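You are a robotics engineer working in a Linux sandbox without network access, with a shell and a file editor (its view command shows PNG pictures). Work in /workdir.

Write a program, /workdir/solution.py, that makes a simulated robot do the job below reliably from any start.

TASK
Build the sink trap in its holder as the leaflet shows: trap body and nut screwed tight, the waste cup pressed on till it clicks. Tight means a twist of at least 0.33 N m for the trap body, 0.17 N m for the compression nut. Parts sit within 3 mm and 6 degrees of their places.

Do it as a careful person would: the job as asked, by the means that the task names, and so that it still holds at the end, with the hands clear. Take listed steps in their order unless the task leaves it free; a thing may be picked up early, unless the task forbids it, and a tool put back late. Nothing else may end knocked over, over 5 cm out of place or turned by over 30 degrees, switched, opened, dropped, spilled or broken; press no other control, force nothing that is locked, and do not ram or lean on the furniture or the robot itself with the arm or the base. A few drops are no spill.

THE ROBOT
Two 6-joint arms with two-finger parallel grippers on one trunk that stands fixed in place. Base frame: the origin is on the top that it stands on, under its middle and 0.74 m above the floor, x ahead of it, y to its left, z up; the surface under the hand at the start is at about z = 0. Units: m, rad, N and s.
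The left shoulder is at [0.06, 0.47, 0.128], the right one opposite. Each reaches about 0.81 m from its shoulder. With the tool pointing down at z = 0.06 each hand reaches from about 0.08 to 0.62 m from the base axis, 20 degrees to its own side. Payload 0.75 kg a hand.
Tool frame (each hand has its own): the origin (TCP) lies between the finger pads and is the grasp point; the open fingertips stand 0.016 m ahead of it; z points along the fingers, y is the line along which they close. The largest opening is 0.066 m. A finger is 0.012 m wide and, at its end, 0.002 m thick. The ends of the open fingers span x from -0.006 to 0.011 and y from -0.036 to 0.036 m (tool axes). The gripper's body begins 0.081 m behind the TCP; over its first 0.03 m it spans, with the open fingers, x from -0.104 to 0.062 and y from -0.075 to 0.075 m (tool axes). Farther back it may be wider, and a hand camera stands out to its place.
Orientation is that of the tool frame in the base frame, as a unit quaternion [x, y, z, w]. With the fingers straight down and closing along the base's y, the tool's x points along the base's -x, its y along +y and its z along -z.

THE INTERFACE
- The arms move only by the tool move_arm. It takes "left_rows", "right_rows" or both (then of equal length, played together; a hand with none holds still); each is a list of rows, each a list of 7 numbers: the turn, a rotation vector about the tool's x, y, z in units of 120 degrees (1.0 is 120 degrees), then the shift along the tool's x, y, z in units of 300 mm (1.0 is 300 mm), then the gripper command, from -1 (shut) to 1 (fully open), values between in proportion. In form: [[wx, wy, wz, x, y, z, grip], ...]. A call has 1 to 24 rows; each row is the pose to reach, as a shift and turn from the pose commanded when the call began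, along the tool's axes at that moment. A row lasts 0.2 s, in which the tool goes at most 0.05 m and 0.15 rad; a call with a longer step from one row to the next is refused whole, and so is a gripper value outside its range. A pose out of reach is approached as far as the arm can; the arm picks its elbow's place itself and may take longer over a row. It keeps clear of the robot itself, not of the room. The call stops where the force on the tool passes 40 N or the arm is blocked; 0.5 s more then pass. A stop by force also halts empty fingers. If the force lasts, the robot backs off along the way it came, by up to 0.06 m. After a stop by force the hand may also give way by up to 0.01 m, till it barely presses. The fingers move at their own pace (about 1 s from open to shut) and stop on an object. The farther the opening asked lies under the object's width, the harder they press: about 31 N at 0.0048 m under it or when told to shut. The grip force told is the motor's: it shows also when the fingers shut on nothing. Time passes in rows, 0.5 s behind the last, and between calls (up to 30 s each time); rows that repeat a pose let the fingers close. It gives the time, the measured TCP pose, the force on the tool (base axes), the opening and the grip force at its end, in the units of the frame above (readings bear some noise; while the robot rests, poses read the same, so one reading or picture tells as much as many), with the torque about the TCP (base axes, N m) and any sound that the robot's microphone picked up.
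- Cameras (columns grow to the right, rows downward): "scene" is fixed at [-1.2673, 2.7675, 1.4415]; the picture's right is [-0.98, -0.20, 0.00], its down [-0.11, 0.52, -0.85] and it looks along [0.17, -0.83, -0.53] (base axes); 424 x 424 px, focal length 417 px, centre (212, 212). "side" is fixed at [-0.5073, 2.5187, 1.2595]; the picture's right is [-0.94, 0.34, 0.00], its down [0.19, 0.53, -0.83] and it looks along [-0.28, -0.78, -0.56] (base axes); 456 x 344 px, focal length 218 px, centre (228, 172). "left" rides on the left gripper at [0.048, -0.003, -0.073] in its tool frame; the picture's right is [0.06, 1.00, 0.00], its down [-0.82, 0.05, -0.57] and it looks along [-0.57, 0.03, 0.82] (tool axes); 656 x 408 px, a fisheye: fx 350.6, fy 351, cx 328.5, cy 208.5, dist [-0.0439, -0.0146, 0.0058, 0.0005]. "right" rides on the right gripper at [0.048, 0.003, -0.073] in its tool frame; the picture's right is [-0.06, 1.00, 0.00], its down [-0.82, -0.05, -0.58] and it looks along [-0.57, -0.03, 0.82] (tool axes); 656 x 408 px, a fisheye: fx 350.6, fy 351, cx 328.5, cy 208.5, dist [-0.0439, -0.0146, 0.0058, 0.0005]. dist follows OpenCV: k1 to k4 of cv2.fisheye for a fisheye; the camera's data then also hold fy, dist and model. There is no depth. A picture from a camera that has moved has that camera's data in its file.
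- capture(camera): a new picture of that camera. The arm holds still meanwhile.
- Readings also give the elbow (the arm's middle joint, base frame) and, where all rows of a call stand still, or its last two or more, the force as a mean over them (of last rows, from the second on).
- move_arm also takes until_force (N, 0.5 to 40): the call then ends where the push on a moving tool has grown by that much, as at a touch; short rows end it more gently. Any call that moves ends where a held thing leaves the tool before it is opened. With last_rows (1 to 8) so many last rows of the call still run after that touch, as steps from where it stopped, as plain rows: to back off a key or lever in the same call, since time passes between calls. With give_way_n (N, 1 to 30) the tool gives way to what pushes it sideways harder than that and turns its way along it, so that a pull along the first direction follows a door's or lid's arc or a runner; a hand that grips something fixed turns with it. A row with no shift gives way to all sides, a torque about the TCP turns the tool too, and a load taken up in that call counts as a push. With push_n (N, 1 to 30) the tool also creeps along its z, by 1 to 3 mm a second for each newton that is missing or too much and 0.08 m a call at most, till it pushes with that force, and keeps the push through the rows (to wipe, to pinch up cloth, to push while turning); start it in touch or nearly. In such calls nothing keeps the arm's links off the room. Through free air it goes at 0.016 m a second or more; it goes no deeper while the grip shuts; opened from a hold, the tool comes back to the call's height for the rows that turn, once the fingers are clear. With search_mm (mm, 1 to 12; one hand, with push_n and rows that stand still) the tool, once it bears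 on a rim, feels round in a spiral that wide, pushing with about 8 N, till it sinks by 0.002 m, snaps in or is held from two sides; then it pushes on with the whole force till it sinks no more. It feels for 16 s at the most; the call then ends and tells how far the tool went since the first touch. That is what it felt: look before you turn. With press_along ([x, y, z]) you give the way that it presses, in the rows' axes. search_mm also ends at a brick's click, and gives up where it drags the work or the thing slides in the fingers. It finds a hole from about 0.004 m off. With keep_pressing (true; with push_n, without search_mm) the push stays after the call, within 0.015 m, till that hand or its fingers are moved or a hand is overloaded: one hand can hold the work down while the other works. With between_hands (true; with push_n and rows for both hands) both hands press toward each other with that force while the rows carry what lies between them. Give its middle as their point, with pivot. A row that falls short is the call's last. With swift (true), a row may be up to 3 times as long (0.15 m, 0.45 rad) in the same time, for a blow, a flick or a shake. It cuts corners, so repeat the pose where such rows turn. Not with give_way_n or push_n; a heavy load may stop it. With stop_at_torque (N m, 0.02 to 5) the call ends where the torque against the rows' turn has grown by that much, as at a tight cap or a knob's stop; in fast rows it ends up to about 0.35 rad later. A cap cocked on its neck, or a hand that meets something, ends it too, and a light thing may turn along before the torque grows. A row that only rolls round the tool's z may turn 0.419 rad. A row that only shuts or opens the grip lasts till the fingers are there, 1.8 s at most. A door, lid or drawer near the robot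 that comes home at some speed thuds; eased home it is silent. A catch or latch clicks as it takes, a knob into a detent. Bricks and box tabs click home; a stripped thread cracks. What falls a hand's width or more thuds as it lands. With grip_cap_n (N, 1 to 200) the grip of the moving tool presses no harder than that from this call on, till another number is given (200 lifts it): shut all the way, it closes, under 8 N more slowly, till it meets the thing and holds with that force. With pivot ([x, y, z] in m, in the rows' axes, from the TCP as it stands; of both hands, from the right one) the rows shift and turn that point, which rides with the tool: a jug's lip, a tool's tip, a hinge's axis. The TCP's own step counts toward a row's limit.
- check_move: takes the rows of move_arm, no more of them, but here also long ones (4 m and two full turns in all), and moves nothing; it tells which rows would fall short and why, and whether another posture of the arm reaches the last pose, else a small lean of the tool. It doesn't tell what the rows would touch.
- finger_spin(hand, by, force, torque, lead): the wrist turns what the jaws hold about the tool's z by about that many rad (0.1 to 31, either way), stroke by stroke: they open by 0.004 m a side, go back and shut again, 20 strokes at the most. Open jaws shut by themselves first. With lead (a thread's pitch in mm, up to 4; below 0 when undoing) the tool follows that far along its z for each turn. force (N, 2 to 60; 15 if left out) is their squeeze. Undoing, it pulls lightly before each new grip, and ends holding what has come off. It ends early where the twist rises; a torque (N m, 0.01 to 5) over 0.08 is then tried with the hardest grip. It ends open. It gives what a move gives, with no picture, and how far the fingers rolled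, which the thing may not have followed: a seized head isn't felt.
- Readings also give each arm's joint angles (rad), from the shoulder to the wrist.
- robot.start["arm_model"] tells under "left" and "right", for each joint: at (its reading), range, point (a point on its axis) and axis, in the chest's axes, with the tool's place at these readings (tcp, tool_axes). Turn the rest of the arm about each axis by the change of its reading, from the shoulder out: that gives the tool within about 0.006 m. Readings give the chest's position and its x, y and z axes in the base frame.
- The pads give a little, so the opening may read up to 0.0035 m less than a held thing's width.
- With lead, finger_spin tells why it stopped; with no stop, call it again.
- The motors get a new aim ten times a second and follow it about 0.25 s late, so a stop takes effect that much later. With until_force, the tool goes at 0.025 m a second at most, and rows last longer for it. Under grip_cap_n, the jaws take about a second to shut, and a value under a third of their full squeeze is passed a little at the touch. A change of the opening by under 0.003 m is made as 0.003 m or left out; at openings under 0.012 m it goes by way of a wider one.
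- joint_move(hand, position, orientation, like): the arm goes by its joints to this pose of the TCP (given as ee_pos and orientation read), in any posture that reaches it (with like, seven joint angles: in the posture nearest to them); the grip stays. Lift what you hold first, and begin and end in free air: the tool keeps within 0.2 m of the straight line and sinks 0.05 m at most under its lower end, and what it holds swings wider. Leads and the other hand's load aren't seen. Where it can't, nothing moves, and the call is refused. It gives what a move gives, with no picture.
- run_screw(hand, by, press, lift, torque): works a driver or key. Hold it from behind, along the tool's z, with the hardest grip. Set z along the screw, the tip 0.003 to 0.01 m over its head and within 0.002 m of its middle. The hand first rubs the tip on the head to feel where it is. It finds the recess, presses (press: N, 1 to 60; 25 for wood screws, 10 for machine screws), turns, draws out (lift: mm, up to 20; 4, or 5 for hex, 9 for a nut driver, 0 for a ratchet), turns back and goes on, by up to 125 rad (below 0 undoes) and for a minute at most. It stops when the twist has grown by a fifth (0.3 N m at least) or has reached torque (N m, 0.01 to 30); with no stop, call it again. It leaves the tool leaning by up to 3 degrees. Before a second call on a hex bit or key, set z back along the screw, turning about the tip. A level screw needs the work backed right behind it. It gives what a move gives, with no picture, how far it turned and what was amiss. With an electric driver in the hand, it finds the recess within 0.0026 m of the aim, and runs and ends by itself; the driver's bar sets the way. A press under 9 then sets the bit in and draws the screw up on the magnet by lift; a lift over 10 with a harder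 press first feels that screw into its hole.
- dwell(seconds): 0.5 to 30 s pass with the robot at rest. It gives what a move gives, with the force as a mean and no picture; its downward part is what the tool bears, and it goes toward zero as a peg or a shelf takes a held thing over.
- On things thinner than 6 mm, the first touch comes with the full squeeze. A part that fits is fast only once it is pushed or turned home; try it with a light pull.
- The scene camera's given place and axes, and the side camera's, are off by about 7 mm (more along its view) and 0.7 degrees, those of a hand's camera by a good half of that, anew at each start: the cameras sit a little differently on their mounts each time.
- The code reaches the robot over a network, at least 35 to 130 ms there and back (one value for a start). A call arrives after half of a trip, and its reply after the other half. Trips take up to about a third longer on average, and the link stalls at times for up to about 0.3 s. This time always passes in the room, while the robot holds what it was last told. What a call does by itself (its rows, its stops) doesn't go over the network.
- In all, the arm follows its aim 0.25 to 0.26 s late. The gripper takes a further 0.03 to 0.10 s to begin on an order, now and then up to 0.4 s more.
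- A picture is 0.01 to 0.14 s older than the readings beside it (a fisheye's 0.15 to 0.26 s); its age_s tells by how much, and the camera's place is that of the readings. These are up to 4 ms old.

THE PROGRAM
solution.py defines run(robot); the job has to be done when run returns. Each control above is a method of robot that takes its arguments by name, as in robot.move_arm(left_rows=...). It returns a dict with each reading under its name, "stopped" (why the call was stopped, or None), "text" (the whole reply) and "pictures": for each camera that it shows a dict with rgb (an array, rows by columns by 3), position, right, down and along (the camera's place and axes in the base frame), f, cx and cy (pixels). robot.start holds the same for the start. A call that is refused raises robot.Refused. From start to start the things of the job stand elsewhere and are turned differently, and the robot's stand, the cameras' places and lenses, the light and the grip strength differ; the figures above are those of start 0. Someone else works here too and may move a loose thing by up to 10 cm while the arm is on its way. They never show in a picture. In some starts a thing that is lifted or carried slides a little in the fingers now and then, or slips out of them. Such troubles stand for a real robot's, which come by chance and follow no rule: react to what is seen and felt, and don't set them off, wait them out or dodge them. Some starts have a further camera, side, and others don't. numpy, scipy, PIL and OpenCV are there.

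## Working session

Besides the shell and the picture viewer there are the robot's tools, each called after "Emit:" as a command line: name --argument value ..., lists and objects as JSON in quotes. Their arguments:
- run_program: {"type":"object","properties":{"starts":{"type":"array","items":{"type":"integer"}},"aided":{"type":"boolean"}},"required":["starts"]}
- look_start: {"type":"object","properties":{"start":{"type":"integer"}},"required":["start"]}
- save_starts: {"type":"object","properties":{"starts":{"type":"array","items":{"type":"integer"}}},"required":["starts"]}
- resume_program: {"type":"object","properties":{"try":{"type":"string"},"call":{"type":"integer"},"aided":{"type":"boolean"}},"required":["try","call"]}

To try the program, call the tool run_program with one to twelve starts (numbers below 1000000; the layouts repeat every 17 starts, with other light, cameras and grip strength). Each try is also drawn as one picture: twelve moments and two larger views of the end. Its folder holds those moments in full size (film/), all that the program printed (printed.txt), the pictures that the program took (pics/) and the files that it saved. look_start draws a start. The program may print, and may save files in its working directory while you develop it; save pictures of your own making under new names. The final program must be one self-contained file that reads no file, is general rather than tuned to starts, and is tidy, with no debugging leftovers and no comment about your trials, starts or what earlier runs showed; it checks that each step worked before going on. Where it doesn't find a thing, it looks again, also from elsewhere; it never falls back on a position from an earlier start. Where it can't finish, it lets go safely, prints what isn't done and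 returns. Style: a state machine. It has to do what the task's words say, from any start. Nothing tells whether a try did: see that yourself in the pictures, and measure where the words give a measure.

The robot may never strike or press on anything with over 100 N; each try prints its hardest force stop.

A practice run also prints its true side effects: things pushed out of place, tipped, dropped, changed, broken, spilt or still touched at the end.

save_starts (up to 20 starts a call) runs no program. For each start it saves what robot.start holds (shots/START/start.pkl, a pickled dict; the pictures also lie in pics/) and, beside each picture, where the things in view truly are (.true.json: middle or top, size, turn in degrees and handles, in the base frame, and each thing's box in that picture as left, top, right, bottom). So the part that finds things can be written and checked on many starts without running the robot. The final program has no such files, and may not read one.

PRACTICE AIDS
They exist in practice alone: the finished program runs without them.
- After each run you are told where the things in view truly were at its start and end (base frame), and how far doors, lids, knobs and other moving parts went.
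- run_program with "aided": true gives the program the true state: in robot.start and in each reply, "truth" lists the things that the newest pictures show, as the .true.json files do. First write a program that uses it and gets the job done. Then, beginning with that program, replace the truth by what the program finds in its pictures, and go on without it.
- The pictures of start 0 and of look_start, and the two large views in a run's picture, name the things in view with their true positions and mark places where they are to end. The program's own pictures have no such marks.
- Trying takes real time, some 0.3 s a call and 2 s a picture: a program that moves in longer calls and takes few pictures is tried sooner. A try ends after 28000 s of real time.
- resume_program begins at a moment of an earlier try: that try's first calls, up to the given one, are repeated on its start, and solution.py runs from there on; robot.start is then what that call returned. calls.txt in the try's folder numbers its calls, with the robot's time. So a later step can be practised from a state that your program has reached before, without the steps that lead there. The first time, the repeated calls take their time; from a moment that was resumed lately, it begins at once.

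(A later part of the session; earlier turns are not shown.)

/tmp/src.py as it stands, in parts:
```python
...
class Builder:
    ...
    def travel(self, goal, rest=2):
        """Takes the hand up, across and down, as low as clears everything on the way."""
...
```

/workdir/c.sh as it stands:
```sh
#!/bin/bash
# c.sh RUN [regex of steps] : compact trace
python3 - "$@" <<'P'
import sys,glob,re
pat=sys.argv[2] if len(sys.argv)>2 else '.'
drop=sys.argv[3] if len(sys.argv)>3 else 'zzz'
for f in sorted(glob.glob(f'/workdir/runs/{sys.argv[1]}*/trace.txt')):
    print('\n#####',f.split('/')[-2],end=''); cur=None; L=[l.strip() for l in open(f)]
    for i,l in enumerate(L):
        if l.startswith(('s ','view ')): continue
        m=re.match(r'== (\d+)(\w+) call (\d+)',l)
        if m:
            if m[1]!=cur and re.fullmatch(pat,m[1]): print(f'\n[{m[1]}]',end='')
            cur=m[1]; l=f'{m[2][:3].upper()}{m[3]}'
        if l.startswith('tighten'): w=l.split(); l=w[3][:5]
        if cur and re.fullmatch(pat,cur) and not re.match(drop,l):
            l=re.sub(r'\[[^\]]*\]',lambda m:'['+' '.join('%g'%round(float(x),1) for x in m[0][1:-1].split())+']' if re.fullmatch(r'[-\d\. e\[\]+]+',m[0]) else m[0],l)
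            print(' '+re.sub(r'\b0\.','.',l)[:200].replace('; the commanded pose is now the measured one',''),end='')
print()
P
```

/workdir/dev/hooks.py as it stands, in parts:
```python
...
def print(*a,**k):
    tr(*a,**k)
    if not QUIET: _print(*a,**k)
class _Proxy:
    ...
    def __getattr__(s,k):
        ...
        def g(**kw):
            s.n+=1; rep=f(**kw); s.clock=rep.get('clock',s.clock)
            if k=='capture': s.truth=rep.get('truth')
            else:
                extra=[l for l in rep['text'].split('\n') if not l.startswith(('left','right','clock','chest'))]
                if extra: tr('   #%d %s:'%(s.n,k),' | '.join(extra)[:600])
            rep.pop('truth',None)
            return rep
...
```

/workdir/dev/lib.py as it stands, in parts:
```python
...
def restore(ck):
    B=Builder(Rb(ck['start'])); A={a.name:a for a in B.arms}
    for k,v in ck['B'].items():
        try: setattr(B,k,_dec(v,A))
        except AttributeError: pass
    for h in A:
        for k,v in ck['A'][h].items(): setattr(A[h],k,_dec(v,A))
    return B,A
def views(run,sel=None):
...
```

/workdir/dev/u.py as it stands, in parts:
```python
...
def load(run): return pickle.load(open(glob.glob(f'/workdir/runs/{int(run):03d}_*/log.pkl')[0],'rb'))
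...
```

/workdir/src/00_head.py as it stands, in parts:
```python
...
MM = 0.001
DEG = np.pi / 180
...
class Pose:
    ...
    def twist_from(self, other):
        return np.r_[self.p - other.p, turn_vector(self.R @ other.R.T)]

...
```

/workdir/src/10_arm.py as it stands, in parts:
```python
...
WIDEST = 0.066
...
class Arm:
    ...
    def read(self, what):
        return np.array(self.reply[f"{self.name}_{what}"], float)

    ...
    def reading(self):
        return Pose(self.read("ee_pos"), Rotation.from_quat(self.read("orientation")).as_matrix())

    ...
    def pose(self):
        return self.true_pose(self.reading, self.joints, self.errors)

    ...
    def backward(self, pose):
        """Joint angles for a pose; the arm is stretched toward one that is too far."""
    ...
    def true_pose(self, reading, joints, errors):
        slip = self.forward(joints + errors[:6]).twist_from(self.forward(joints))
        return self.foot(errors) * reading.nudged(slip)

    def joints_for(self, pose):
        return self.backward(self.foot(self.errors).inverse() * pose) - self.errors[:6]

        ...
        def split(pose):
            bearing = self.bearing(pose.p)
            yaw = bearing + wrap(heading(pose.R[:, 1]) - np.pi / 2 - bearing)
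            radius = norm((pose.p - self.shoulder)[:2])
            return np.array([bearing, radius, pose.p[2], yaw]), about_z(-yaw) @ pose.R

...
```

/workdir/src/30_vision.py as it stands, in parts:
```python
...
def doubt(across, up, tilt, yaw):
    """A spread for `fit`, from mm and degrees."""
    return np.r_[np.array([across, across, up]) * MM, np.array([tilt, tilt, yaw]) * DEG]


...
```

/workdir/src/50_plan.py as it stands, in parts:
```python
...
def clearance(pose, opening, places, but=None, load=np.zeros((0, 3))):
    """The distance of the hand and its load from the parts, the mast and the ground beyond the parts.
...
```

Emit:
run_program --starts '[0,2,11]' --aided true

```text
start 0: the program ran to its end; ended at 1019 s after 791 calls; force stops 0; side effects: none; picture: runs/019_start0/film.png
truly, at the start (base frame, m): trap holder middle [0.346, 0.06, 0.02], turned 132.0 degrees; trap bowl middle [0.364, 0.4, 0.035], turned -81.0 degrees; sediment catcher middle [0.382, 0.281, 0.034], turned -81.0 degrees; bowl seal middle [0.298, 0.268, 0.015], turned -81.0 degrees; inlet pipe middle [0.385, -0.15, 0.041], turned -90.0 degrees; pipe seal middle [0.3, -0.15, 0.016], turned -90.0 degrees; thrust ring middle [0.22, -0.15, 0.015], turned -90.0 degrees; strainer basket middle [0.307, -0.26, 0.02], turned -90.0 degrees; trap body middle [0.249, 0.405, 0.038], turned 146.0 degrees; compression nut middle [0.23, -0.26, 0.018], turned -90.0 degrees; waste cup middle [0.385, -0.26, 0.024], turned -90.0 degrees; grey parts tray middle [0.299, 0.329, 0.008], turned -81.0 degrees; black parts tray middle [0.305, -0.215, 0.008], turned -90.0 degrees; sink trap leaflet middle [0.598, 0.107, 0.133], turned -94.0 degrees
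truly, at the end (base frame, m): trap holder middle [0.347, 0.059, 0.02], turned 131.0 degrees; trap bowl middle [0.344, -0.032, 0.055], turned -147.0 degrees; bowl seal middle [0.33, -0.043, 0.047], turned 157.0 degrees; inlet pipe middle [0.385, -0.15, 0.041], turned -90.0 degrees; pipe seal middle [0.3, -0.15, 0.016], turned -90.0 degrees; thrust ring middle [0.22, -0.15, 0.015], turned -90.0 degrees; strainer basket middle [0.307, -0.26, 0.02], turned -90.0 degrees; trap body middle [0.306, -0.071, 0.04], turned -86.0 degrees; compression nut middle [0.23, -0.26, 0.018], turned -90.0 degrees; waste cup middle [0.385, -0.26, 0.024], turned -90.0 degrees; grey parts tray middle [0.299, 0.329, 0.008], turned -81.0 degrees; black parts tray middle [0.305, -0.215, 0.008], turned -90.0 degrees; yellow t-shirt middle [0.398, -0.525, 0.036], its own corners (two of the hem, then the upper outer ends) [[0.363, -0.469, 0.006], [0.377, -0.509, 0.006], [0.348, -0.604, 0.009], [0.491, -0.488, 0.005]], the middle of its top edge [0.444, -0.605, 0.013], 25% lying open; washing basket middle [0.41, -0.518, 0.038], turned -180.0 degrees; sink trap leaflet middle [0.598, 0.107, 0.133], turned -94.0 degrees
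END 3give_up 791

start 2: the program ran to its end; ended at 1087 s after 882 calls; force stops 0; side effects: none; picture: runs/019_start2/film.png
truly, at the start (base frame, m): trap holder middle [0.412, 0.071, 0.02], turned 140.0 degrees; trap bowl middle [0.43, 0.395, 0.035], turned -90.0 degrees; sediment catcher middle [0.43, 0.275, 0.034], turned -90.0 degrees; bowl seal middle [0.345, 0.275, 0.015], turned -90.0 degrees; inlet pipe middle [0.453, -0.15, 0.041], turned -96.0 degrees; pipe seal middle [0.368, -0.141, 0.016], turned -96.0 degrees; thrust ring middle [0.289, -0.132, 0.015], turned -96.0 degrees; strainer basket middle [0.364, -0.251, 0.02], turned -96.0 degrees; trap body middle [0.327, 0.405, 0.038], turned -131.0 degrees; compression nut middle [0.26, -0.261, 0.018], turned 118.0 degrees; waste cup middle [0.441, -0.259, 0.024], turned -96.0 degrees; black parts tray middle [0.366, -0.206, 0.008], turned -96.0 degrees; grey parts tray middle [0.355, 0.335, 0.008], turned -90.0 degrees; sink trap leaflet middle [0.649, 0.003, 0.133], turned -91.0 degrees
truly, at the end (base frame, m): trap holder middle [0.411, 0.076, 0.02], turned 124.0 degrees; trap bowl middle [0.411, 0.076, 0.056], turned -178.0 degrees; bowl seal middle [0.411, 0.076, 0.073], turned -138.0 degrees; inlet pipe middle [0.41, 0.076, 0.15], turned -80.0 degrees; strainer basket middle [0.409, 0.075, 0.208], turned -44.0 degrees; trap body middle [0.42, 0.075, 0.11], turned -5.0 degrees; compression nut middle [0.411, 0.076, 0.147], turned 13.0 degrees; waste cup middle [0.41, 0.076, 0.191], turned -39.0 degrees; grey parts tray middle [0.355, 0.335, 0.008], turned -90.0 degrees; black parts tray middle [0.366, -0.206, 0.008], turned -96.0 degrees; yellow t-shirt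 middle [0.448, -0.526, 0.036], its own corners (two of the hem, then the upper outer ends) [[0.412, -0.47, 0.006], [0.427, -0.509, 0.006], [0.398, -0.604, 0.009], [0.541, -0.488, 0.005]], the middle of its top edge [0.493, -0.605, 0.013], 25% lying open; washing basket middle [0.46, -0.518, 0.038], turned 180.0 degrees
END 10finish 882

start 11: the program ran to its end; ended at 320 s after 243 calls; force stops 2, the hardest at 46 N; side effects: pressed on wallx- with the arm or base; picture: runs/019_start11/film.png
truly, at the start (base frame, m): trap holder middle [0.194, -0.049, 0.02], turned -80.0 degrees; trap bowl middle [0.339, 0.263, 0.035], turned -92.0 degrees; sediment catcher middle [0.335, 0.143, 0.034], turned -92.0 degrees; bowl seal middle [0.25, 0.146, 0.015], turned -92.0 degrees; inlet pipe middle [0.334, -0.234, 0.041], turned -89.0 degrees; pipe seal middle [0.249, -0.235, 0.016], turned -89.0 degrees; thrust ring middle [0.169, -0.237, 0.015], turned -89.0 degrees; strainer basket middle [0.258, -0.345, 0.02], turned -89.0 degrees; trap body middle [0.184, 0.265, 0.038], turned 23.0 degrees; compression nut middle [0.173, -0.378, 0.018], turned -41.0 degrees; waste cup middle [0.336, -0.344, 0.024], turned -89.0 degrees; sink trap leaflet middle [0.55, -0.108, 0.133], turned -95.0 degrees; grey parts tray middle [0.262, 0.206, 0.008], turned -92.0 degrees; black parts tray middle [0.255, -0.3, 0.008], turned -89.0 degrees; yellow t-shirt middle [0.348, -0.625, 0.036], its own corners (two of the hem, then the upper outer ends) [[0.313, -0.57, 0.006], [0.327, -0.609, 0.006], [0.299, -0.704, 0.009], [0.441, -0.588, 0.005]], the middle of its top edge [0.394, -0.705, 0.013], 25% lying open; washing basket middle [0.36, -0.618, 0.038],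 turned -180.0 degrees
truly, at the end (base frame, m): trap holder middle [0.194, -0.049, 0.02], turned -80.0 degrees; trap bowl middle [0.194, -0.05, 0.056], turned -79.0 degrees; sediment catcher middle [0.191, -0.038, 0.08], turned -96.0 degrees; inlet pipe middle [0.334, -0.234, 0.041], turned -89.0 degrees; pipe seal middle [0.249, -0.235, 0.016], turned -89.0 degrees; thrust ring middle [0.169, -0.237, 0.015], turned -89.0 degrees; strainer basket middle [0.258, -0.345, 0.02], turned -89.0 degrees; trap body middle [0.184, 0.265, 0.038], turned 23.0 degrees; compression nut middle [0.173, -0.378, 0.018], turned -41.0 degrees; waste cup middle [0.336, -0.344, 0.024], turned -89.0 degrees; grey parts tray middle [0.262, 0.206, 0.008], turned -92.0 degrees; black parts tray middle [0.255, -0.3, 0.008], turned -89.0 degrees; yellow t-shirt middle [0.348, -0.625, 0.036], its own corners (two of the hem, then the upper outer ends) [[0.313, -0.57, 0.006], [0.327, -0.609, 0.006], [0.299, -0.704, 0.009], [0.441, -0.588, 0.005]], the middle of its top edge [0.394, -0.705, 0.013], 25% lying open; washing basket middle [0.36, -0.618, 0.038], turned -180.0 degrees; sink trap leaflet middle [0.55, -0.108, 0.133], turned -95.0 degrees
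END 1give_up 243
```

```bash
cd /workdir; ./c.sh 019
```

```text
##### 019_start0
[0] SUR0 trap holder .57; trap bowl .60; sediment catcher .56; bowl seal .76; trap body .42; inlet pipe .64; pipe seal .73; thrust ring .84; compression nut .74; waste cup .57; strainer basket .58; 62 [.2 .3 . LOC46 locate .6 374 [.7 -0 -.1 -0 -0 .3] 36 PIC51 pick left lean 0 .69 157 [.2 .1 -0] gap .0563 24.3 held .0563 .82 [-.4 .6 .4 .1 -.1 -1.1] CAR75 ALI77 held .0563 .81 [0 -0 -.1 0 -0 -.7] target .62 58 [.1 -.1 .1] .0 held .0563 .83 [0 -0 0 0 0 -.1] INS89 held .0563 .81 [-.1 0 0 -0 -0 -1.2] left .1 REL98 INS110 inspect .68 323 [-.3 -.7 -.2] .7 -18
[1] LOC114 locate .52 171 [-.3 -.2 1.1 -0 -0 -0] 0 PIC118 pick left lean 0 .7 60 [.2 -.1 -0] gap .0119 17.7 held .0119 .86 [1.6 .1 -.6 -.6 -1.6 -.7] CAR137 ALI139 held .0119 .81 [.1 0 .2 -.1 .2 .5] target .72 131 [.5 -.5 .2] -.6 held .0119 .8 [.1 -.1 -.2 .1 0 .6] INS147 held .0119 .2 [-4.1 -.3 7.6 1.1 1.4 .2] left 1.8 REL169 INS180 inspect .49 77 [.9 -1.6 0] .8 36
[2] LOC184 locate .75 265 [.4 .4 .6 -0 -0 0] 0 PIC188 pick left lean 0 .62 121 [-.3 -.3 -0] gap .0034 15.3 held .0034 .79 [.4 -.1 .9 -1.9 -.8 -.6] CAR204 ALI206 held .0027 .69 [.1 -.1 .5 .6 .2 .1] target .73 96 [.4 -.7 .3] -.2 held .0027 .75 [-.1 0 .1 -.2 -.5 -.4] INS216 held .0027 .74 [0 -0 -0 0 .3 -.3] left .1 REL220 INS227 inspect .39 160 [.5 -.8 3.2] 6.3 -44 PRE231 press left 0 8.93676700880043 INS252 inspect .75 129 [.3 -1 -.8] .9 -44
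[3] LOC256 locate .5 548 [-.2 .3 2.8 -0 -0 6.8] 145 PIC260 pick left lean 0 .45 271 [.3 -.1 -0] gap .0391 22.9 held .0391 .46 [-.6 .3 1 .1 -.1 -.1] CAR276 ALI278 held .0391 .46 [-3 -.3 3.2 .4 -3 -.1] target .69 46 [-0 -.3 .1] -.2 held .0391 .49 [-1.5 .3 2.3 -.3 -1.6 -.2] trap body, align: it slid in the fingers REC286 held .0391 .49 [-0 0 .1 -0 -0 -.1] CAR293 ALI295 held .0391 .49 [-.1 -0 .1 .1 -0 0] target .77 43 [.2 -.1 .1] -.6 held .0391 .46 [0 -0 -0 -0 .1 .1] INS303 held .0391 .46 [-.6 -.4 0 .4 -.4 .3] left -.5 REL306 INS313 inspect .58 534 [0 -0 6.2] .1 111 SCR317 screw left 25 0 6.195771030687455 #330 move_arm: stopped in row 19 (left hand): the held thing left the tool stroke 3.0 -53 [-.9 1.1 -.1] [-.1 .2 .1] .0405 idle .02 30.8 .04 .05 .06 .08 .04 .11 .05 .1 .08 .08 .1 .07 .06 .09 .05 .08 .1 .09 .1 .06 .07 .07 .09 .06 .04 .11 .12 .08 .09 .05 .08 .07 .0 .06 .07 .06 .08 .08 .03 .04 stroke 3.6 -99 [6.6 -9.5 5.9] [.1 0 .1] .0403 stroke -2.2 -99 [5 -7.5 9.7] [.1 -.1 0] .0393 stroke -3.8 -99 [5.4 -7.2 6.8] [0 0 .1] .0451 stroke -6.7 -99 [3.6 -6.1 2.6] [.1 .2 0] .0 stroke -8.0 -99 [.6 -1.1 -.9] [-.1 -.1 0] .0 idle .02 21.6 .0 .01 .0 .02 .0 .0 .02 .03 -.01 .0 .01 .06 .03 .01 .05 -.02 .02 .01 .01 .04 .02 .02 .03 -.02 -.03 .01 .05 .0 .04 .02 .04 -.01 -.01 -.01 .0 .01 .01 -.01 .01 .01 stroke -7.7 -100 [5 -6.3 2.2] [.1 .2 0] .0 idle .0 21.5 .0 .0 .0 -.06 .0 -.05 .02 .02 .0 .02 .02 .03 .01 -.01 .03 .02 -.01 .02 .01 -.01 .03 .0 .01 .03 .01 .03 -.01 -.02 -.01 .0 -.01 .04 .01 .01 -.02 .01 .0 .03 .01 .01 stroke -7.6 -100 [5.9 -7.5 2.6] [.2 .1 0] .0 idle .0 22.0 .0 .06 .03 .01 .01 -.01 -.01 -.01 .0 .01 .01 .05 -.03 .01 .06 -.02 .02 .05 .01 -.02 .01 .02 .02 .0 .0 .02 -.01 -.04 .04 -.06 .01 .0 -.01 .02 -.01 .02 .04 .04 .02 .0 stroke -5.1 -101 [4.1 -5.5 2.4] [.2 0 0] .0 idle .01 24.3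 .0 .02 .01 -.01 .01 .06 .02 .01 .04 .04 .01 .03 .02 .01 .02 .01 .0 -.01 .0 .02 -.01 .03 .02 .01 .03 .02 .0 .02 .03 .05 .02 .04 .01 .01 .0 .0 .01 .03 .02 .05 stroke -5.3 -101 [3.6 -5.7 2.3] [.1 0 0] .0 idle .04 22.5 .0 .02 -.02 .01 .02 .01 .03 .0 .0 -.02 -.04 -.01 .0 .05 .02 .01 .01 .01 .02 .0 .03 .01 .04 .03 -.03 .03 -.01 .01 -.01 .06 .01 .04 .03 -.01 .02 -.01 .0 -.01 .05 .0 stroke -4.4 -101 [1.2 -2.8 .8] [-.1 -.1 -0] .0 idle .01 18.4 .0 -.02 .0 .04 .04 -.03 .02 -.02 .01 -.01 .06 .01 .0 -.02 .0 -.02 .03 .03 .0 .03 .03 .05 .03 .01 .0 .0 .03 .02 .02 .01 .04 .05 .04 .05 .0 .0 .06 .05 .0 .03 stroke -6.0 -101 [5 -6.3 2.9] [.1 .1 0] .0 trap body, screw: it does not come tight REC702 INS704 inspect .13 489 [3.4 .1 7.1] 1.2 -134 SEA708 search [.3 .1 0] None search [.4 .1 0] None search [.4 -.1 0] None search [.2 .1 0] None search [.2 -.1 0] None search [.4 .3 0] None search [.2 .3 0] None search [.4 -.3 0] None #746 move_arm: the right upper arm leant on something, up to 65 N | hardest press of base, trunk or arm so far: 50 N | stops so far: 1 | stopped in row 8 (right hand): the arm was blocked (upper arm o trap body, search: stopped in row 8 (right hand): the arm was blocked (upper arm on something outside) REC746 #747 move_arm: hardest press of base, trunk or arm so far: 50 N | stops so far: 1 #748 move_arm: the right upper arm leant on something, up to 27 N | hardest press of base, trunk or arm so far: 50 N | stops so far: 1 LOC748 SEA748 #749 move_arm: the right upper arm leant on something, up to 34 N | hardest press of base, trunk or arm so far: 50 N | stops so far: 1 #750 move_arm: hardest press of base, trunk or arm so far: 50 N | stops so far: 1 #752 move_arm: hardest press of base, trunk or arm so far: 50 N | stops so far: 1 search [.3 .1 0] None #754 move_arm: hardest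 press of base, trunk or arm so far: 50 N | stops so far: 1 #756 move_arm: hardest press of base, trunk or arm so far: 50 N | stops so far: 1 search [.2 .1 0] None #758 move_arm: hardest press of base, trunk or arm so far: 50 N | stops so far: 1 #760 move_arm: hardest press of base, trunk or arm so far: 50 N | stops so far: 1 search [.4 .1 0] None #762 move_arm: hardest press of base, trunk or arm so far: 50 N | stops so far: 1 #763 move_arm: hardest press of base, trunk or arm so far: 50 N | stops so far: 1 #765 move_arm: hardest press of base, trunk or arm so far: 50 N | stops so far: 1 search [.2 -.1 0] None #767 move_arm: hardest press of base, trunk or arm so far: 50 N | stops so far: 1 #769 move_arm: hardest press of base, trunk or arm so far: 50 N | stops so far: 1 search [.4 -.1 0] None #771 move_arm: hardest press of base, trunk or arm so far: 50 N | stops so far: 1 #772 move_arm: hardest press of base, trunk or arm so far: 50 N | stops so far: 1 #774 move_arm: hardest press of base, trunk or arm so far: 50 N | stops so far: 1 search [.2 .3 0] None #776 move_arm: hardest press of base, trunk or arm so far: 50 N | stops so far: 1 #778 move_arm: hardest press of base, trunk or arm so far: 50 N | stops so far: 1 search [.4 .3 0] None #780 move_arm: hardest press of base, trunk or arm so far: 50 N | stops so far: 1 #781 move_arm: hardest press of base, trunk or arm so far: 50 N | stops so far: 1 #783 move_arm: hardest press of base, trunk or arm so far: 50 N | stops so far: 1 search [.2 -.3 0] None #785 move_arm: hardest press of base, trunk or arm so far: 50 N | stops so far: 1 #787 move_arm: hardest press of base, trunk or arm so far: 50 N | stops so far: 1 search [.4 -.3 0] None GIV788 #789 move_arm: hardest press of base, trunk or arm so far: 50 N | stops so far: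 1 #790 move_arm: hardest press of base, trunk or arm so far: 50 N | stops so far: 1 #791 move_arm: hardest press of base, trunk or arm so far: 50 N | stops so far: 1 Not done: trap body, inlet pipe, pipe seal, thrust ring, compression nut, waste cup, strainer basket
##### 019_start11
[0] SUR0 trap holder .50; trap bowl .66; sediment catcher .57; bowl seal .66; trap body .46; inlet pipe .69; pipe seal .81; thrust ring .81; compression nut .73; waste cup .54; strainer basket .49; 59 [.2 .4 1 LOC44 locate .62 379 [.1 -.5 -.5 -0 -0 2.2] 30 PIC49 pick left lean 0 .65 163 [-.5 .3 -0] gap .0553 23.1 held .0553 .69 [-1.4 .3 .7 .1 -.3 .1] CAR73 ALI75 held .0553 .76 [.1 -0 -.2 0 .1 .2] target .67 70 [-.3 -.2 0] -.1 held .0553 .75 [-0 0 .1 -.1 0 .3] INS86 held .0553 .81 [-.1 -0 0 0 -.1 -4.2] left .4 REL96 INS110 inspect .67 337 [-.2 0 -.5] .5 58
[1] LOC115 locate .57 58 [1.9 .3 -2.7 -0 -0 -0] 0 PIC120 pick left lean 0 .0 0 [-5 -5 0] sediment catcher, pick: it is no longer there REC122 LOC125 locate .45 173 [-2.9 -.8 2.2 0 -0 -0] 0 PIC129 pick left lean 0 .48 59 [.2 .6 0] gap .012 18.0 held .012 .74 [-.9 1.1 -2.4 -1.6 -1.9 -.7] CAR140 ALI142 held .012 .82 [-.4 -.1 .1 .4 0 1.2] target .6 138 [.3 -1.8 .4] -1.0 held .012 .83 [.1 -0 -.1 -.1 -0 .2] INS144 twist 5 46.910647432560665 twist -5 46.33218653661228 twist 10 45.94066874972681 twist -10 44.55263264123907 #164 move_arm: stopped in row 1 (left hand): the held thing left the tool sediment catcher, insert: stopped in row 1 (left hand): the held thing left the tool REC164 INS166 inspect .14 58 [3.8 -5.8 10.4] .2 6 SEA171 search [.2 -.1 0] None search [.2 -.1 0] None search [.2 .1 0] None search [.4 -.1 0] None #194 move_arm: the right upper arm leant on something, up to 266 N | hardest press of base, trunk or arm so far: 264 N | stops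 so far: 1 | stopped in row 7 (right hand): the arm was blocked (upper arm sediment catcher, search: stopped in row 7 (right hand): the arm was blocked (upper arm on something outside) REC194 #195 move_arm: the right upper arm leant on something, up to 33 N | hardest press of base, trunk or arm so far: 264 N | stops so far: 1 #196 move_arm: the right upper arm leant on something, up to 6 N | hardest press of base, trunk or arm so far: 264 N | stops so far: 1 LOC196 SEA196 #197 move_arm: the right upper arm leant on something, up to 36 N | hardest press of base, trunk or arm so far: 264 N | stops so far: 2 | stopped in row 3 (right hand): the arm was blocked (upper arm  sediment catcher, search: stopped in row 3 (right hand): the arm was blocked (upper arm on something outside) REC197 #198 move_arm: the right upper arm leant on something, up to 24 N | hardest press of base, trunk or arm so far: 264 N | stops so far: 2 #199 move_arm: the right upper arm leant on something, up to 23 N | hardest press of base, trunk or arm so far: 264 N | stops so far: 2 LOC199 SEA199 #200 move_arm: hardest press of base, trunk or arm so far: 264 N | stops so far: 2 #201 move_arm: hardest press of base, trunk or arm so far: 264 N | stops so far: 2 #202 move_arm: hardest press of base, trunk or arm so far: 264 N | stops so far: 2 #204 move_arm: hardest press of base, trunk or arm so far: 264 N | stops so far: 2 #205 move_arm: hardest press of base, trunk or arm so far: 264 N | stops so far: 2 search [.3 .1 0] None #207 move_arm: hardest press of base, trunk or arm so far: 264 N | stops so far: 2 #209 move_arm: hardest press of base, trunk or arm so far: 264 N | stops so far: 2 #210 move_arm: hardest press of base, trunk or arm so far: 264 N | stops so far: 2 search [.2 .1 0] None #212 move_arm: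 hardest press of base, trunk or arm so far: 264 N | stops so far: 2 #213 move_arm: hardest press of base, trunk or arm so far: 264 N | stops so far: 2 #215 move_arm: hardest press of base, trunk or arm so far: 264 N | stops so far: 2 #216 move_arm: hardest press of base, trunk or arm so far: 264 N | stops so far: 2 search [.4 .1 0] None #218 move_arm: hardest press of base, trunk or arm so far: 264 N | stops so far: 2 #219 move_arm: hardest press of base, trunk or arm so far: 264 N | stops so far: 2 #220 move_arm: hardest press of base, trunk or arm so far: 264 N | stops so far: 3, the hardest at 40 N | stopped in row 9 (left hand): the force on the tool passed its limit at 40 N (the readings are sediment catcher, search: stopped in row 9 (left hand): the force on the tool passed its limit at 40 N (the readings are from after the stop) (hand on the other arm); the commanded pose is now the mea REC220 #221 move_arm: hardest press of base, trunk or arm so far: 264 N | stops so far: 3, the hardest at 40 N #222 move_arm: hardest press of base, trunk or arm so far: 264 N | stops so far: 3, the hardest at 40 N LOC222 SEA222 #223 move_arm: hardest press of base, trunk or arm so far: 264 N | stops so far: 3, the hardest at 40 N #224 move_arm: hardest press of base, trunk or arm so far: 264 N | stops so far: 3, the hardest at 40 N #225 move_arm: hardest press of base, trunk or arm so far: 264 N | stops so far: 3, the hardest at 40 N #227 move_arm: hardest press of base, trunk or arm so far: 264 N | stops so far: 3, the hardest at 40 N search [.3 .1 0] None #229 move_arm: hardest press of base, trunk or arm so far: 264 N | stops so far: 3, the hardest at 40 N #230 move_arm: hardest press of base, trunk or arm so far: 264 N | stops so far: 3, the hardest at 40 N #232 move_arm: hardest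 press of base, trunk or arm so far: 264 N | stops so far: 3, the hardest at 40 N #233 move_arm: hardest press of base, trunk or arm so far: 264 N | stops so far: 3, the hardest at 40 N search [.2 .1 0] None #235 move_arm: hardest press of base, trunk or arm so far: 264 N | stops so far: 3, the hardest at 40 N #236 move_arm: hardest press of base, trunk or arm so far: 264 N | stops so far: 3, the hardest at 40 N #238 move_arm: hardest press of base, trunk or arm so far: 264 N | stops so far: 3, the hardest at 40 N #239 move_arm: hardest press of base, trunk or arm so far: 264 N | stops so far: 4, the hardest at 46 N | stopped in row 11 (left hand): the force on the tool passed its limit at 46 N (the readings ar sediment catcher, search: stopped in row 11 (left hand): the force on the tool passed its limit at 46 N (the readings are from after the stop) GIV239 #240 move_arm: hardest press of base, trunk or arm so far: 264 N | stops so far: 4, the hardest at 46 N #241 move_arm: hardest press of base, trunk or arm so far: 264 N | stops so far: 4, the hardest at 46 N #242 move_arm: hardest press of base, trunk or arm so far: 264 N | stops so far: 4, the hardest at 46 N #243 move_arm: hardest press of base, trunk or arm so far: 264 N | stops so far: 4, the hardest at 46 N Not done: sediment catcher, bowl seal, trap body, inlet pipe, pipe seal, thrust ring, compression nut, waste cup, strainer basket
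##### 019_start2
[0] SUR0 trap holder .59; trap bowl .63; sediment catcher .56; bowl seal .74; trap body .44; inlet pipe .61; pipe seal .71; thrust ring .77; compression nut .68; waste cup .58; strainer basket .53; 60 [.2 .5 1 LOC46 locate .65 370 [-.1 -.8 -1.1 -0 -0 -3.6] 29 PIC51 pick left lean 0 .75 159 [-.1 0 -0] gap .0565 22.6 held .0565 .78 [-0 .5 -.2 -.1 -.3 -.3] CAR72 ALI74 held .0565 .79 [.1 -0 -.1 0 0 -.6] target .61 64 [-.2 -.1 -0] .3 held .0565 .8 [-0 0 0 -0 -0 -.3] INS84 held .0565 .82 [-0 0 0 0 -0 -.6] left .0 REL93 INS105 inspect .78 326 [-.2 -.5 -.8] .7 -37
[1] LOC109 locate .58 170 [-.6 -.6 .1 -0 -0 -0] 0 PIC113 pick left lean 0 .57 62 [-.5 -.1 0] gap .012 17.5 held .012 .81 [-.3 .1 -1.6 -.8 -2 1.2] CAR131 ALI133 held .012 .76 [0 -.1 .1 .1 .1 1.1] target .56 129 [.6 -.5 .2] -.1 held .012 .79 [.1 -.1 -.2 .1 -.1 -.8] INS141 held .012 .21 [-5.4 -.8 7.4 .9 .3 .1] left 1.9 REL163 INS172 inspect .54 78 [1.4 -1.5 -.2] 1.2 -37
[2] LOC176 locate .69 264 [-.7 .2 -.6 -0 -0 -0] 0 PIC180 pick left lean 0 .78 120 [.3 -.1 0] gap .0035 17.3 held .0035 .84 [1.2 .7 -.5 -1.6 -1.5 -.1] CAR195 ALI197 held .0035 .72 [-.1 0 0 .3 -.1 -.2] target .8 96 [.3 -.8 .3] .6 held .0035 .81 [-0 -0 .1 -.2 .1 -0] INS206 held .0035 .78 [0 -0 .1 .3 .2 -.1] left .3 REL211 INS214 inspect .45 123 [1.1 -.6 -0] 5.1 -29
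[3] LOC218 locate .58 505 [-.7 -.6 .2 0 -0 -1.2] -131 PIC222 pick left lean 0 .54 284 [.1 -.4 -0] gap .0403 22.8 held .0403 .49 [-.3 .8 .8 -.3 -0 -.7] CAR240 ALI242 held .0403 .45 [.1 -0 -.6 .2 .4 .7] target .55 58 [.9 .2 .1] .0 held .0403 .5 [-.1 .1 -.1 -.1 -.2 .1] INS250 twist 5 3.41187635390898 twist -5 3.1683499162403206 twist 10 2.7389405000552425 held .0403 .48 [.5 .4 -.3 -.5 .5 .2] left 3.0 REL277 INS291 inspect .59 508 [1 .1 5.6] .1 -159 SCR295 screw left 25 0 5.603373740784886 stroke 1.1 -93 [7.5 -8.2 9.1] [.2 .3 0] .0405 stroke -1.7 -93 [2.7 -2.5 -.1] [-.1 -.1 .1] .0405 stroke -1.3 -93 [-3.6 3.9 -3.2] [-.2 0 .1] .0393 stroke -2.7 -93 [9.8 -11 4.6] [.2 .2 0] .048 #325 move_arm: stopped in row 22 (left hand): the torque grew by the amount asked stroke -1.0 -66 [2.3 -2.9 2.1] [.1 .1 -0] .0393 idle .01 32.3 .0488 .01 .08 .09 .23 .3 .24 .23 .28 .23 .22 .2 .03 .03 .03 -.01 .01 .01 .08 .2 .27 .15 .26 .27 .31 .29 .32 .28 .33 .22 .22 .15 .0 .05 .19 .15 .26 .21 .2 .21 #372 move_arm: stopped in row 3 (left hand): the torque grew by the amount asked stroke -5.2 91 [3 -2.7 2.1] [.2 .2 -.1] .0493 idle .01 33.0 .0488 .04 .03 .02 .0 .05 .17 .22 .25 .31 .3 .32 .28 .24 .24 .24 .41 .33 .33 .43 .46 INS405 inspect .59 487 [-.4 2.5 -.9] .0 2
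[4] LOC409 locate .64 237 [-.2 -.2 -.5 -0 -0 -0] 0 PIC414 pick right lean 35 .68 118 [.4 -.3 -0] gap .0307 18.0 held .0307 .65 [-.9 .6 1.2 -1.6 -.4 -2.9] CAR436 ALI438 held .0307 .64 [0 -.1 .1 2.8 .1 4] target .64 63 [0 .5 .3] -.7 held .0307 .66 [.1 0 -.1 -.2 0 -.3] INS441 held .0307 .53 [.2 -.1 -0 -.7 .3 -1.2] left -1.4 REL457 INS465 inspect .66 168 [.7 -1.1 -.3] .6 21
[5] LOC469 locate .75 180 [-.2 -.2 -.4 0 -0 -0] 0 PIC473 pick right lean 35 .7 88 [.6 .5 0] gap .0037 16.4 held .0037 .75 [-.8 -.5 .9 4.1 -.3 -2.1] CAR489 ALI491 held .0037 .61 [-.2 -.1 .7 -0 -.2 -.1] target .58 63 [-.5 -.1 -.4] .0 held .0037 .72 [-.1 -0 -0 -.1 -0 -.2] INS495 held .0037 .7 [.2 .1 -0 -.2 .6 .5] left .3 REL501 INS505 inspect .32 141 [-.6 0 35.9] 3.9 39 PRE509 press left 0 -.18180335899636857 INS545 inspect .65 115 [.5 -.1 -.8] 4.5 39
[6] LOC549 locate .64 180 [.1 .3 -1 0 -0 -0] 0 PIC554 pick right lean 35 .65 90 [.1 .4 0] gap .0027 15.9 held .0027 .64 [.1 .1 0 -4.3 -1.9 2.1] CAR571 ALI573 held .0027 .61 [.4 .1 1 .5 1.6 -.9] target .64 48 [-.4 -.1 -.3] -.0 held .0027 .61 [-0 .1 .2 -.3 .1 -.4] INS575 held .0027 .62 [-0 0 .1 -.1 -.3 -.5] left .3 REL580 INS585 inspect .74 107 [-.4 1.4 -1.1] .5 46
[7] LOC589 locate .68 314 [.3 .4 -.1 0 -0 -0] 0 PIC593 pick right lean 35 .74 150 [-.4 .4 -0] gap .0505 22.4 held .0505 .8 [-.9 -1.5 .8 .5 -.3 .1] CAR612 ALI614 held .0505 .79 [.1 .1 .1 -.1 .1 -.2] target .8 17 [-.7 .4 -0] .0 held .0505 .82 [-0 0 0 -.3 0 -.4] INS618 held .0505 .4 [.1 -.1 -.3 -.1 -.2 -.1] left .6 REL643 INS655 inspect .63 179 [-0 .6 5.3] .4 70 SCR659 screw left 25 0 5.348144779686454 stroke -2.2 -93 [6.8 -5.9 2.7] [-.1 -0 .1] .0512 stroke -4.5 -94 [8.6 -8.8 3.6] [.1 0 .1] .0505 stroke -5.5 -94 [-1.3 .9 .4] [-.3 -.3 .1] .052 stroke -2.6 -93 [3.7 -5.4 1.4] [-.2 -.2 .1] .0505 #701 move_arm: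 stopped in row 17 (left hand): the torque grew by the amount asked stroke -3.0 -29 [2.7 -3.4 1.5] [.2 .1 -0] .0503 idle .04 32.6 .0508 .0 .08 .07 .2 .26 .26 .2 .28 .24 .28 .23 .26 .27 .29 .32 INS728 inspect .49 180 [-1.8 2.6 -1.4] 4.6 70
[8] LOC732 locate .61 404 [-.1 0 -.4 -0 0 0] 0 PIC737 pick right lean 40 .63 191 [.2 .6 0] gap .0568 21.7 held .0568 .66 [.5 .1 -.4 0 .4 -.2] CAR758 ALI760 held .0568 .58 [-0 0 .5 0 .4 0] target .76 43 [-2.5 1.5 -0] .0 held .0568 .55 [.1 -.2 -.2 -.2 .1 -.5] INS765 held .0568 .64 [-.1 .2 .1 -.7 -.1 -.5] left -.2 REL773 INS780 inspect .61 378 [-2.6 1.6 .9] .9 58 PRE784 press left 5 1.2959632566250379 #815 move_arm: heard: snap INS834 inspect .49 401 [-2 2.1 -1.2] .5 58
[9] LOC838 locate .55 364 [.4 .5 -.4 -0 -0 -0] 0 PIC843 pick right lean 40 .53 177 [-.8 .1 -0] gap .0127 18.3 held .0127 .48 [-2.5 -.3 .7 .5 -1.6 .9] CAR859 ALI861 held .0127 .47 [-.1 -.3 1.8 1.3 2.2 .1] target .49 115 [.1 .4 .5] .0 held .0127 .48 [-.2 -.1 .5 .1 -.2 -.4] INS863 held .0127 .46 [.7 .7 -1.9 -1.9 .1 .6] left 1.5 REL872 INS877 inspect .53 277 [-1.1 -1.1 .6] 1.0 50
```

```bash
cd /workdir; sed -i "s/if not l.startswith(('left','right','clock','chest'))/if not l.startswith(('left','right','clock','chest','hardest','stops so'))/" dev/hooks.py
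cat > s.sh <<'E'
#!/bin/bash
# s.sh RUNDIR from to : step lines between calls
awk -v a=$2 -v b=$3 '{n=($1=="s"||$1=="view")?$2:($1=="=="?$4:n)} n>=a&&n<=b&&$1!="tighten"' /workdir/runs/$1/trace.txt | sed 's/  */ /g; s/\[ /[/g; s/ \]/]/g; s/\b0\././g' | cut -c1-${4:-150}
E
chmod +x s.sh; ./s.sh 019_start0 317 412; echo; ./s.sh 019_start11 140 148; echo;  ./s.sh 019_start2 438 445
```

```text
 view 317 [('p bowl', [.346, .06], [.025, .087], 0, -168.0), ('p body', [.342, .069], [.082, .15], 0, 111.0)]
inspect .58 534 [.04 -. 6.2] .1 111
== 3screw call 317 t 355.5
screw left 25 0 6.195771030687455
 s 319 [-.2 -.3 35.9] [-.1 -.2 -.1] [3.1 -3.9 3.2]
 s 320 [-.2 -.7 32.5] [-.1 -.2 -.1] [2.6 -3.9 3.4]
 s 321 [.2 -.7 27.8] [. -.1 -.1] [3.3 -4.2 3.2]
 s 322 [-.2 -.1 20.6] [.2 .1 -.1] [4.7 -6.5 3.2]
 s 323 [-.2 . 16.1] [.2 .1 -.1] [4.5 -7.3 3.5]
 s 324 [-.2 -. 11.9] [.2 .1 -.] [3.4 -6.8 4.3]
 s 325 [-.2 -.3 4.6] [.2 .1 .3] [5.2 -9.4 3.]
 s 326 [-.3 .1 .9] [.3 .1 .2] [6.7 -9.8 2.6]
 s 327 [-.3 .1 .7] [.2 .1 .2] [6.5 -9. 3.7]
 s 328 [-.4 -.1 -3.7] [.1 .3 .2] [8. -11.4 2.5]
 #330 move_arm: stopped in row 19 (left hand): the held thing left the tool; the commanded pose is now the measured one
stroke 3.0 -53 [-.9 1.1 -.1] [-.06 .16 .05] .0405
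idle .02 30.8 .04
stroke 3.6 -99 [6.6 -9.5 5.9] [.12 .02 .06] .0403
 s 381 [2.2 .5 -1.4] [-. -. -.] [-2.8 3.9 .]
stroke -2.2 -99 [5. -7.5 9.7] [.08 -.06 .03] .0393
stroke -3.8 -99 [5.4 -7.2 6.8] [.03 .03 .07] .0451
stroke -6.7 -99 [3.6 -6.1 2.6] [.14 .16 .03] .0
stroke -8.0 -99 [.6 -1.1 -.9] [-.14 -.09 .03] .0
idle .02 21.6 .0
stroke -7.7 -100 [5. -6.3 2.2] [.07 .16 .01] .0
idle .0 21.5 .0
stroke -7.6 -100 [5.9 -7.5 2.6] [.2 .09 .01] .0
idle .0 22.0 .0
stroke -5.1 -101 [4.1 -5.5 2.4] [.19 .04 .02] .0
idle .01 24.3 .0
stroke -5.3 -101 [3.6 -5.7 2.3] [.14 .02 .01] .0
idle .04 22.5 .0
stroke -4.4 -101 [1.2 -2.8 .8] [-.06 -.11 -.03] .0
idle .01 18.4 .0
stroke -6.0 -101 [5. -6.3 2.9] [.13 .15 .] .0

 view 140 [('p bowl', [.194, -.049], [.025, .087], 0, -81.0), ('atcher', [.334, .137], [.007, .067], 1, -93.0)]
held .012 .74 [-.92 1.14 -2.38 -1.6 -1.94 -.7]
== 1carry call 140 t 198.5
== 1align call 142 t 202.5
 view 143 [('p bowl', [.194, -.05], [.025, .089], 2, -81.0), ('atcher', [.196, -.061], [.087, .146], 1, -89.0)]
held .012 .82 [-.42 -.15 .15 .36 .02 1.16]
target .6 138 [.26 -1.82 .37] -1.0
 view 144 [('p bowl', [.194, -.05], [.025, .089], 2, -81.0), ('atcher', [.196, -.061], [.087, .146], 1, -89.0)]
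held .012 .83 [.05 -. -.06 -.06 -.02 .18]
== 1insert call 144 t 202.5
 s 145 [.1 -.3 -.1] [-.4 .1 -6.2] [-2.6 10.9 9.1]
 s 146 [-. -.2 -.] [-.5 . -4.7] [-2.9 8.9 9.2]
 s 147 [.1 .1 -.1] [-.4 -. -3.6] [-2.3 11.6 8.8]
 s 148 [-.1 -.2 .] [-.4 -.1 -2.4] [-2.6 10.9 8.3]

== 4align call 438 t 559.9
 view 439 [('t pipe', [.412, .074], [.16, .234], 1, -78.0), ('p body', [.421, .074], [.076, .144], 0, 1.0)]
held .0307 .64 [.01 -.07 .06 2.84 .09 4.03]
target .64 63 [.02 .46 .31] -.7
 s 440 [.4 .7 -.7] [-1.1 .7 -3.3] [9.9 16.8 4.6]
 view 441 [('t pipe', [.412, .075], [.148, .222], 2, -76.0), ('p body', [.421, .074], [.076, .144], 0, 1.0)]
held .0307 .66 [.06 . -.08 -.21 . -.31]
== 4insert call 441 t 561.1
 s 442 [.6 -.3 1.] [-.7 .5 -2.] [10. 18.5 4.5]
 s 443 [.6 -.4 -.9] [-.6 .2 -1.] [10.3 16.8 3.4]
 s 444 [.3 -1.3 28.3] [-.6 .2 -1.] [9.4 14.2 1.9]
 s 445 [.2 -1. 26.1] [-.6 .2 -1.1] [10.2 15.3 4.4]
```

```bash
cd /workdir/dev; OMP_NUM_THREADS=1 python3 -c "
from lib import *
np.set_printoptions(precision=0)
for v in views('019_start11',lambda d:40<d['n']<172 and d['arm']=='left'):
    a=v.arm; print(v.n,v.tag,a.reading.twist_from(a.command)/doubt(1,1,1,1),a.joints/DEG,(a.backward(a.command)-a.joints)/DEG*10,a.read('elbow')/MM)
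for r,ns in (('019_start11',(194,197,220,239)),('019_start0',(746,))):
  for n in ns:
    ck=pickle.load(open(glob.glob(f'../runs/{r}/ck/{n}_*')[0],'rb')); B,A=restore(ck)
    for a in B.arms:
        if a is B.arm or 200<n<300: print(n,a.name,a.joints/DEG,a.read('elbow')/MM,a.reading.p/MM)
print(B.arm.reply.keys())
"
```

```text
47 0locate [ 1. -1.  2. -1. -1. -0.] [ 23. -14. 135.  15.  47. -50.] [  5.   6.  -3. -12.   4.  13.] [ 47. 476. 434.]
49 0locate [-2.  2.  1. -1. -0.  0.] [ 50. -14. 135. -12.  47.  50.] [ 1.  9. -8. -3.  4.  1.] [ 50. 482. 433.]
51 0pick [-4.  1.  1. -1.  0.  0.] [ 37.   2. 113.   1.  65. -44.] [ -0.   8. -10.  -6.   3.   2.] [115. 429. 426.]
73 0pick [-3.  2. -7.  0.  1.  0.] [ 37.   6. 116.   1.  59. -44.] [ 1. -6. -9. -3.  7.  1.] [131. 417. 421.]
76 0align [-0. -0.  5. -0. -1. -0.] [76. 39. 54.  0. 86.  6.] [-1.  5.  1.  3. -1.  3.] [118. 242. 323.]
86 0align [-0. -1.  5. -0. -1. -0.] [76. 40. 57.  1. 83.  6.] [-2.  4.  3.  5. -3. -1.] [119. 239. 320.]
96 0insert [ 2. -2.  7. -1. -0.  0.] [76. 40. 60.  1. 80.  7.] [ 0.  8. -1.  3.  4. -1.] [120. 238. 318.]
112 0inspect [ 0. -1. -7.  1. -0.  0.] [ 69.  18.  86.   9.  64. -36.] [-2. -8.  1.  6.  0. -5.] [114. 329. 394.]
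115 0inspect [  3.  70. 196. -16.  -9. -33.] [ 75.  29.  22.   0. 126.  -5.] [  -3.  179.   98.   76. -115.  352.] [112. 280. 362.]
117 1locate [-139. -149.  290.   10.   -0.   -9.] [ 74.  25.  23.  -1. 125. -12.] [-338. -242.  956.  133. -769. -315.] [110. 296. 375.]
120 1locate [-78. -75. 100.   9.   3. -65.] [ 71.   4.  94.  -0.  76. -15.] [-109.  -32.  253. -116. -276.  614.] [ 86. 394. 423.]
122 1pick [-161. -121.  182.    8.    3.  -65.] [ 77.  36.  27.  -4. 125. -69.] [-273. -186.  659.   43. -548.  403.] [110. 253. 337.]
127 1locate [  5. -19. -21.  -1.  -0.  -2.] [ 43.   5. 119.  12.  42. -36.] [-13. -48.  13. -13.  37.  19.] [121. 412. 422.]
129 1locate [  3. -14. -24.   0.   0.  -2.] [ 62.   7. 116. -14.  46.  56.] [ -3. -44.   6.   3.  39.   1.] [106. 384. 418.]
131 1pick [ -1. -17. -24.  -0.   0.  -1.] [ 52.  21.  92.   1.  67. -29.] [-13. -40.  12.  -5.  25.   4.] [161. 344. 388.]
140 1pick [  1. -15. -23.   0.   0.  -2.] [ 51.  21.  92.   1.  67. -30.] [-11. -40.  14.  -2.  23.   7.] [162. 343. 387.]
143 1align [  2. -11. -18.  -1.  -0.  -2.] [ 75.  51.  23.   2. 106.  -1.] [ -1. -36.  33.   1.   7.  17.] [130. 208. 269.]
144 1align [  2. -11. -18.  -1.  -0.  -2.] [ 75.  51.  23.   2. 106.  -1.] [ -1. -36.  33.   1.   7.  17.] [130. 208. 269.]
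168 1inspect [ 0.  1.  0.  0. -0. -0.] [ 72.  14.  88.   5.  63. -18.] [-0.  2. -3.  1. -1.  1.] [101. 344. 403.]
171 1inspect [  7.  70. 200. -13. -11. -36.] [ 76.  29.  19.  -1. 125.   7.] [  -3.  103.  242.   80. -211.  376.] [107. 279. 362.]
194 right [118. -63. 148. -24.  87.  68.] [ 173. -683.  317.] [  92. -359.  162.]
197 right [115. -61. 140. -22.  92.  61.] [ 158. -682.  325.] [  90. -357.  198.]
220 left [ 84.  51.  18.   1. 115.  -7.] [ 90. 202. 272.] [117. -64. 180.]
220 right [ 69. -17. 113.  -2.  83.  25.] [  48. -500.  432.] [ 162. -220.  201.]
239 left [89. 43. 64. -4. 69. 11.] [ 64. 221. 306.] [ 82. -77.  18.]
239 right [ 32. -20. 116.   2.  85.   8.] [  21. -494.  430.] [ 268. -333.  201.]
746 right [ 44. -38. 144.   2.  56.  -4.] [ -38. -566.  401.] [ 208. -316.  131.]
dict_keys(['stopped', 'text', 'clock', 'left_ee_pos', 'left_orientation', 'left_wrist_force', 'left_wrist_torque', 'left_finger_gap', 'left_grasp_force', 'left_joint angles', 'left_elbow', 'right_ee_pos', 'right_orientation', 'right_wrist_force', 'right_wrist_torque', 'right_finger_gap', 'right_grasp_force', 'right_joint angles', 'right_elbow', "right joints allow a turn about the tool's z of", 'the right upper arm leant on something, up to 65 N', 'chest position', 'chest axes', 'hardest press of base, trunk or arm so far', 'stops so far', 'stopped in row 8 (right hand)', 'pictures'])
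```

```bash
cd /workdir/dev; OMP_NUM_THREADS=1 python3 -c "
from lib import *
np.set_printoptions(precision=0)
V=views('019_start11',[112,115,122,127])
for v in V[1:]:
    print(v.n,[l for l in v.arm.reply['text'].split('\n') if not l.startswith(('left_','right_','chest','clock'))])
a=V[0].arm; B=V[0].B; goal=a.true_pose(V[1].arm.command,a.backward(V[1].arm.command),a.errors)
print(goal.p/MM,a.joints_for(goal)/DEG, a.pose.p/MM)
def go(*P,rest=0):
    for p in P: print(p.p/MM,a.joints_for(p)/DEG,clearance(p,WIDEST,B.places))
a.go=go; B.travel(goal)
print(np.array(B.robot.start['arm_model']['left']['range'])/DEG)
"; grep -n "^11[2-5] " ../runs/019_start11/calls.txt
```

```text
115 ["left joints allow a turn about the tool's z of: [2.967, -3.142]"]
122 ['left hand out of reach, approached as far as the arm can: row 15 (row 15: joint 5 at its end (1 is at the shoulder); short by 0.017 m and 0.017 rad)', "left joints allow a turn about the tool's z of: [1.745, -4.189]"]
127 ["left joints allow a turn about the tool's z of: [2.443, -3.665]"]
[175. -26. 156.] [ 74.  47.  32.   8. 114.  30.] [210.   9. 125.]
[210.   9. 396.] [ 69.  29.  19.   9. 119. -28.] 0.03783082470253822
[175. -26. 396.] [ 75.  35.  19.  11. 138.  35.] 0.020176408368930088
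[175. -26. 156.] [ 74.  47.  32.   8. 114.  30.] 0.020176408368930088
[[-175.  175.]
 [-104.   70.]
 [   0.    0.]
 [   2.  178.]
 [-175.  175.]
 [-105.  126.]
 [-175.  175.]]
112:112 163.9 s capture
113:113 166.9 s move_arm
114:114 167.9 s move_arm
115:115 167.9 s capture
```

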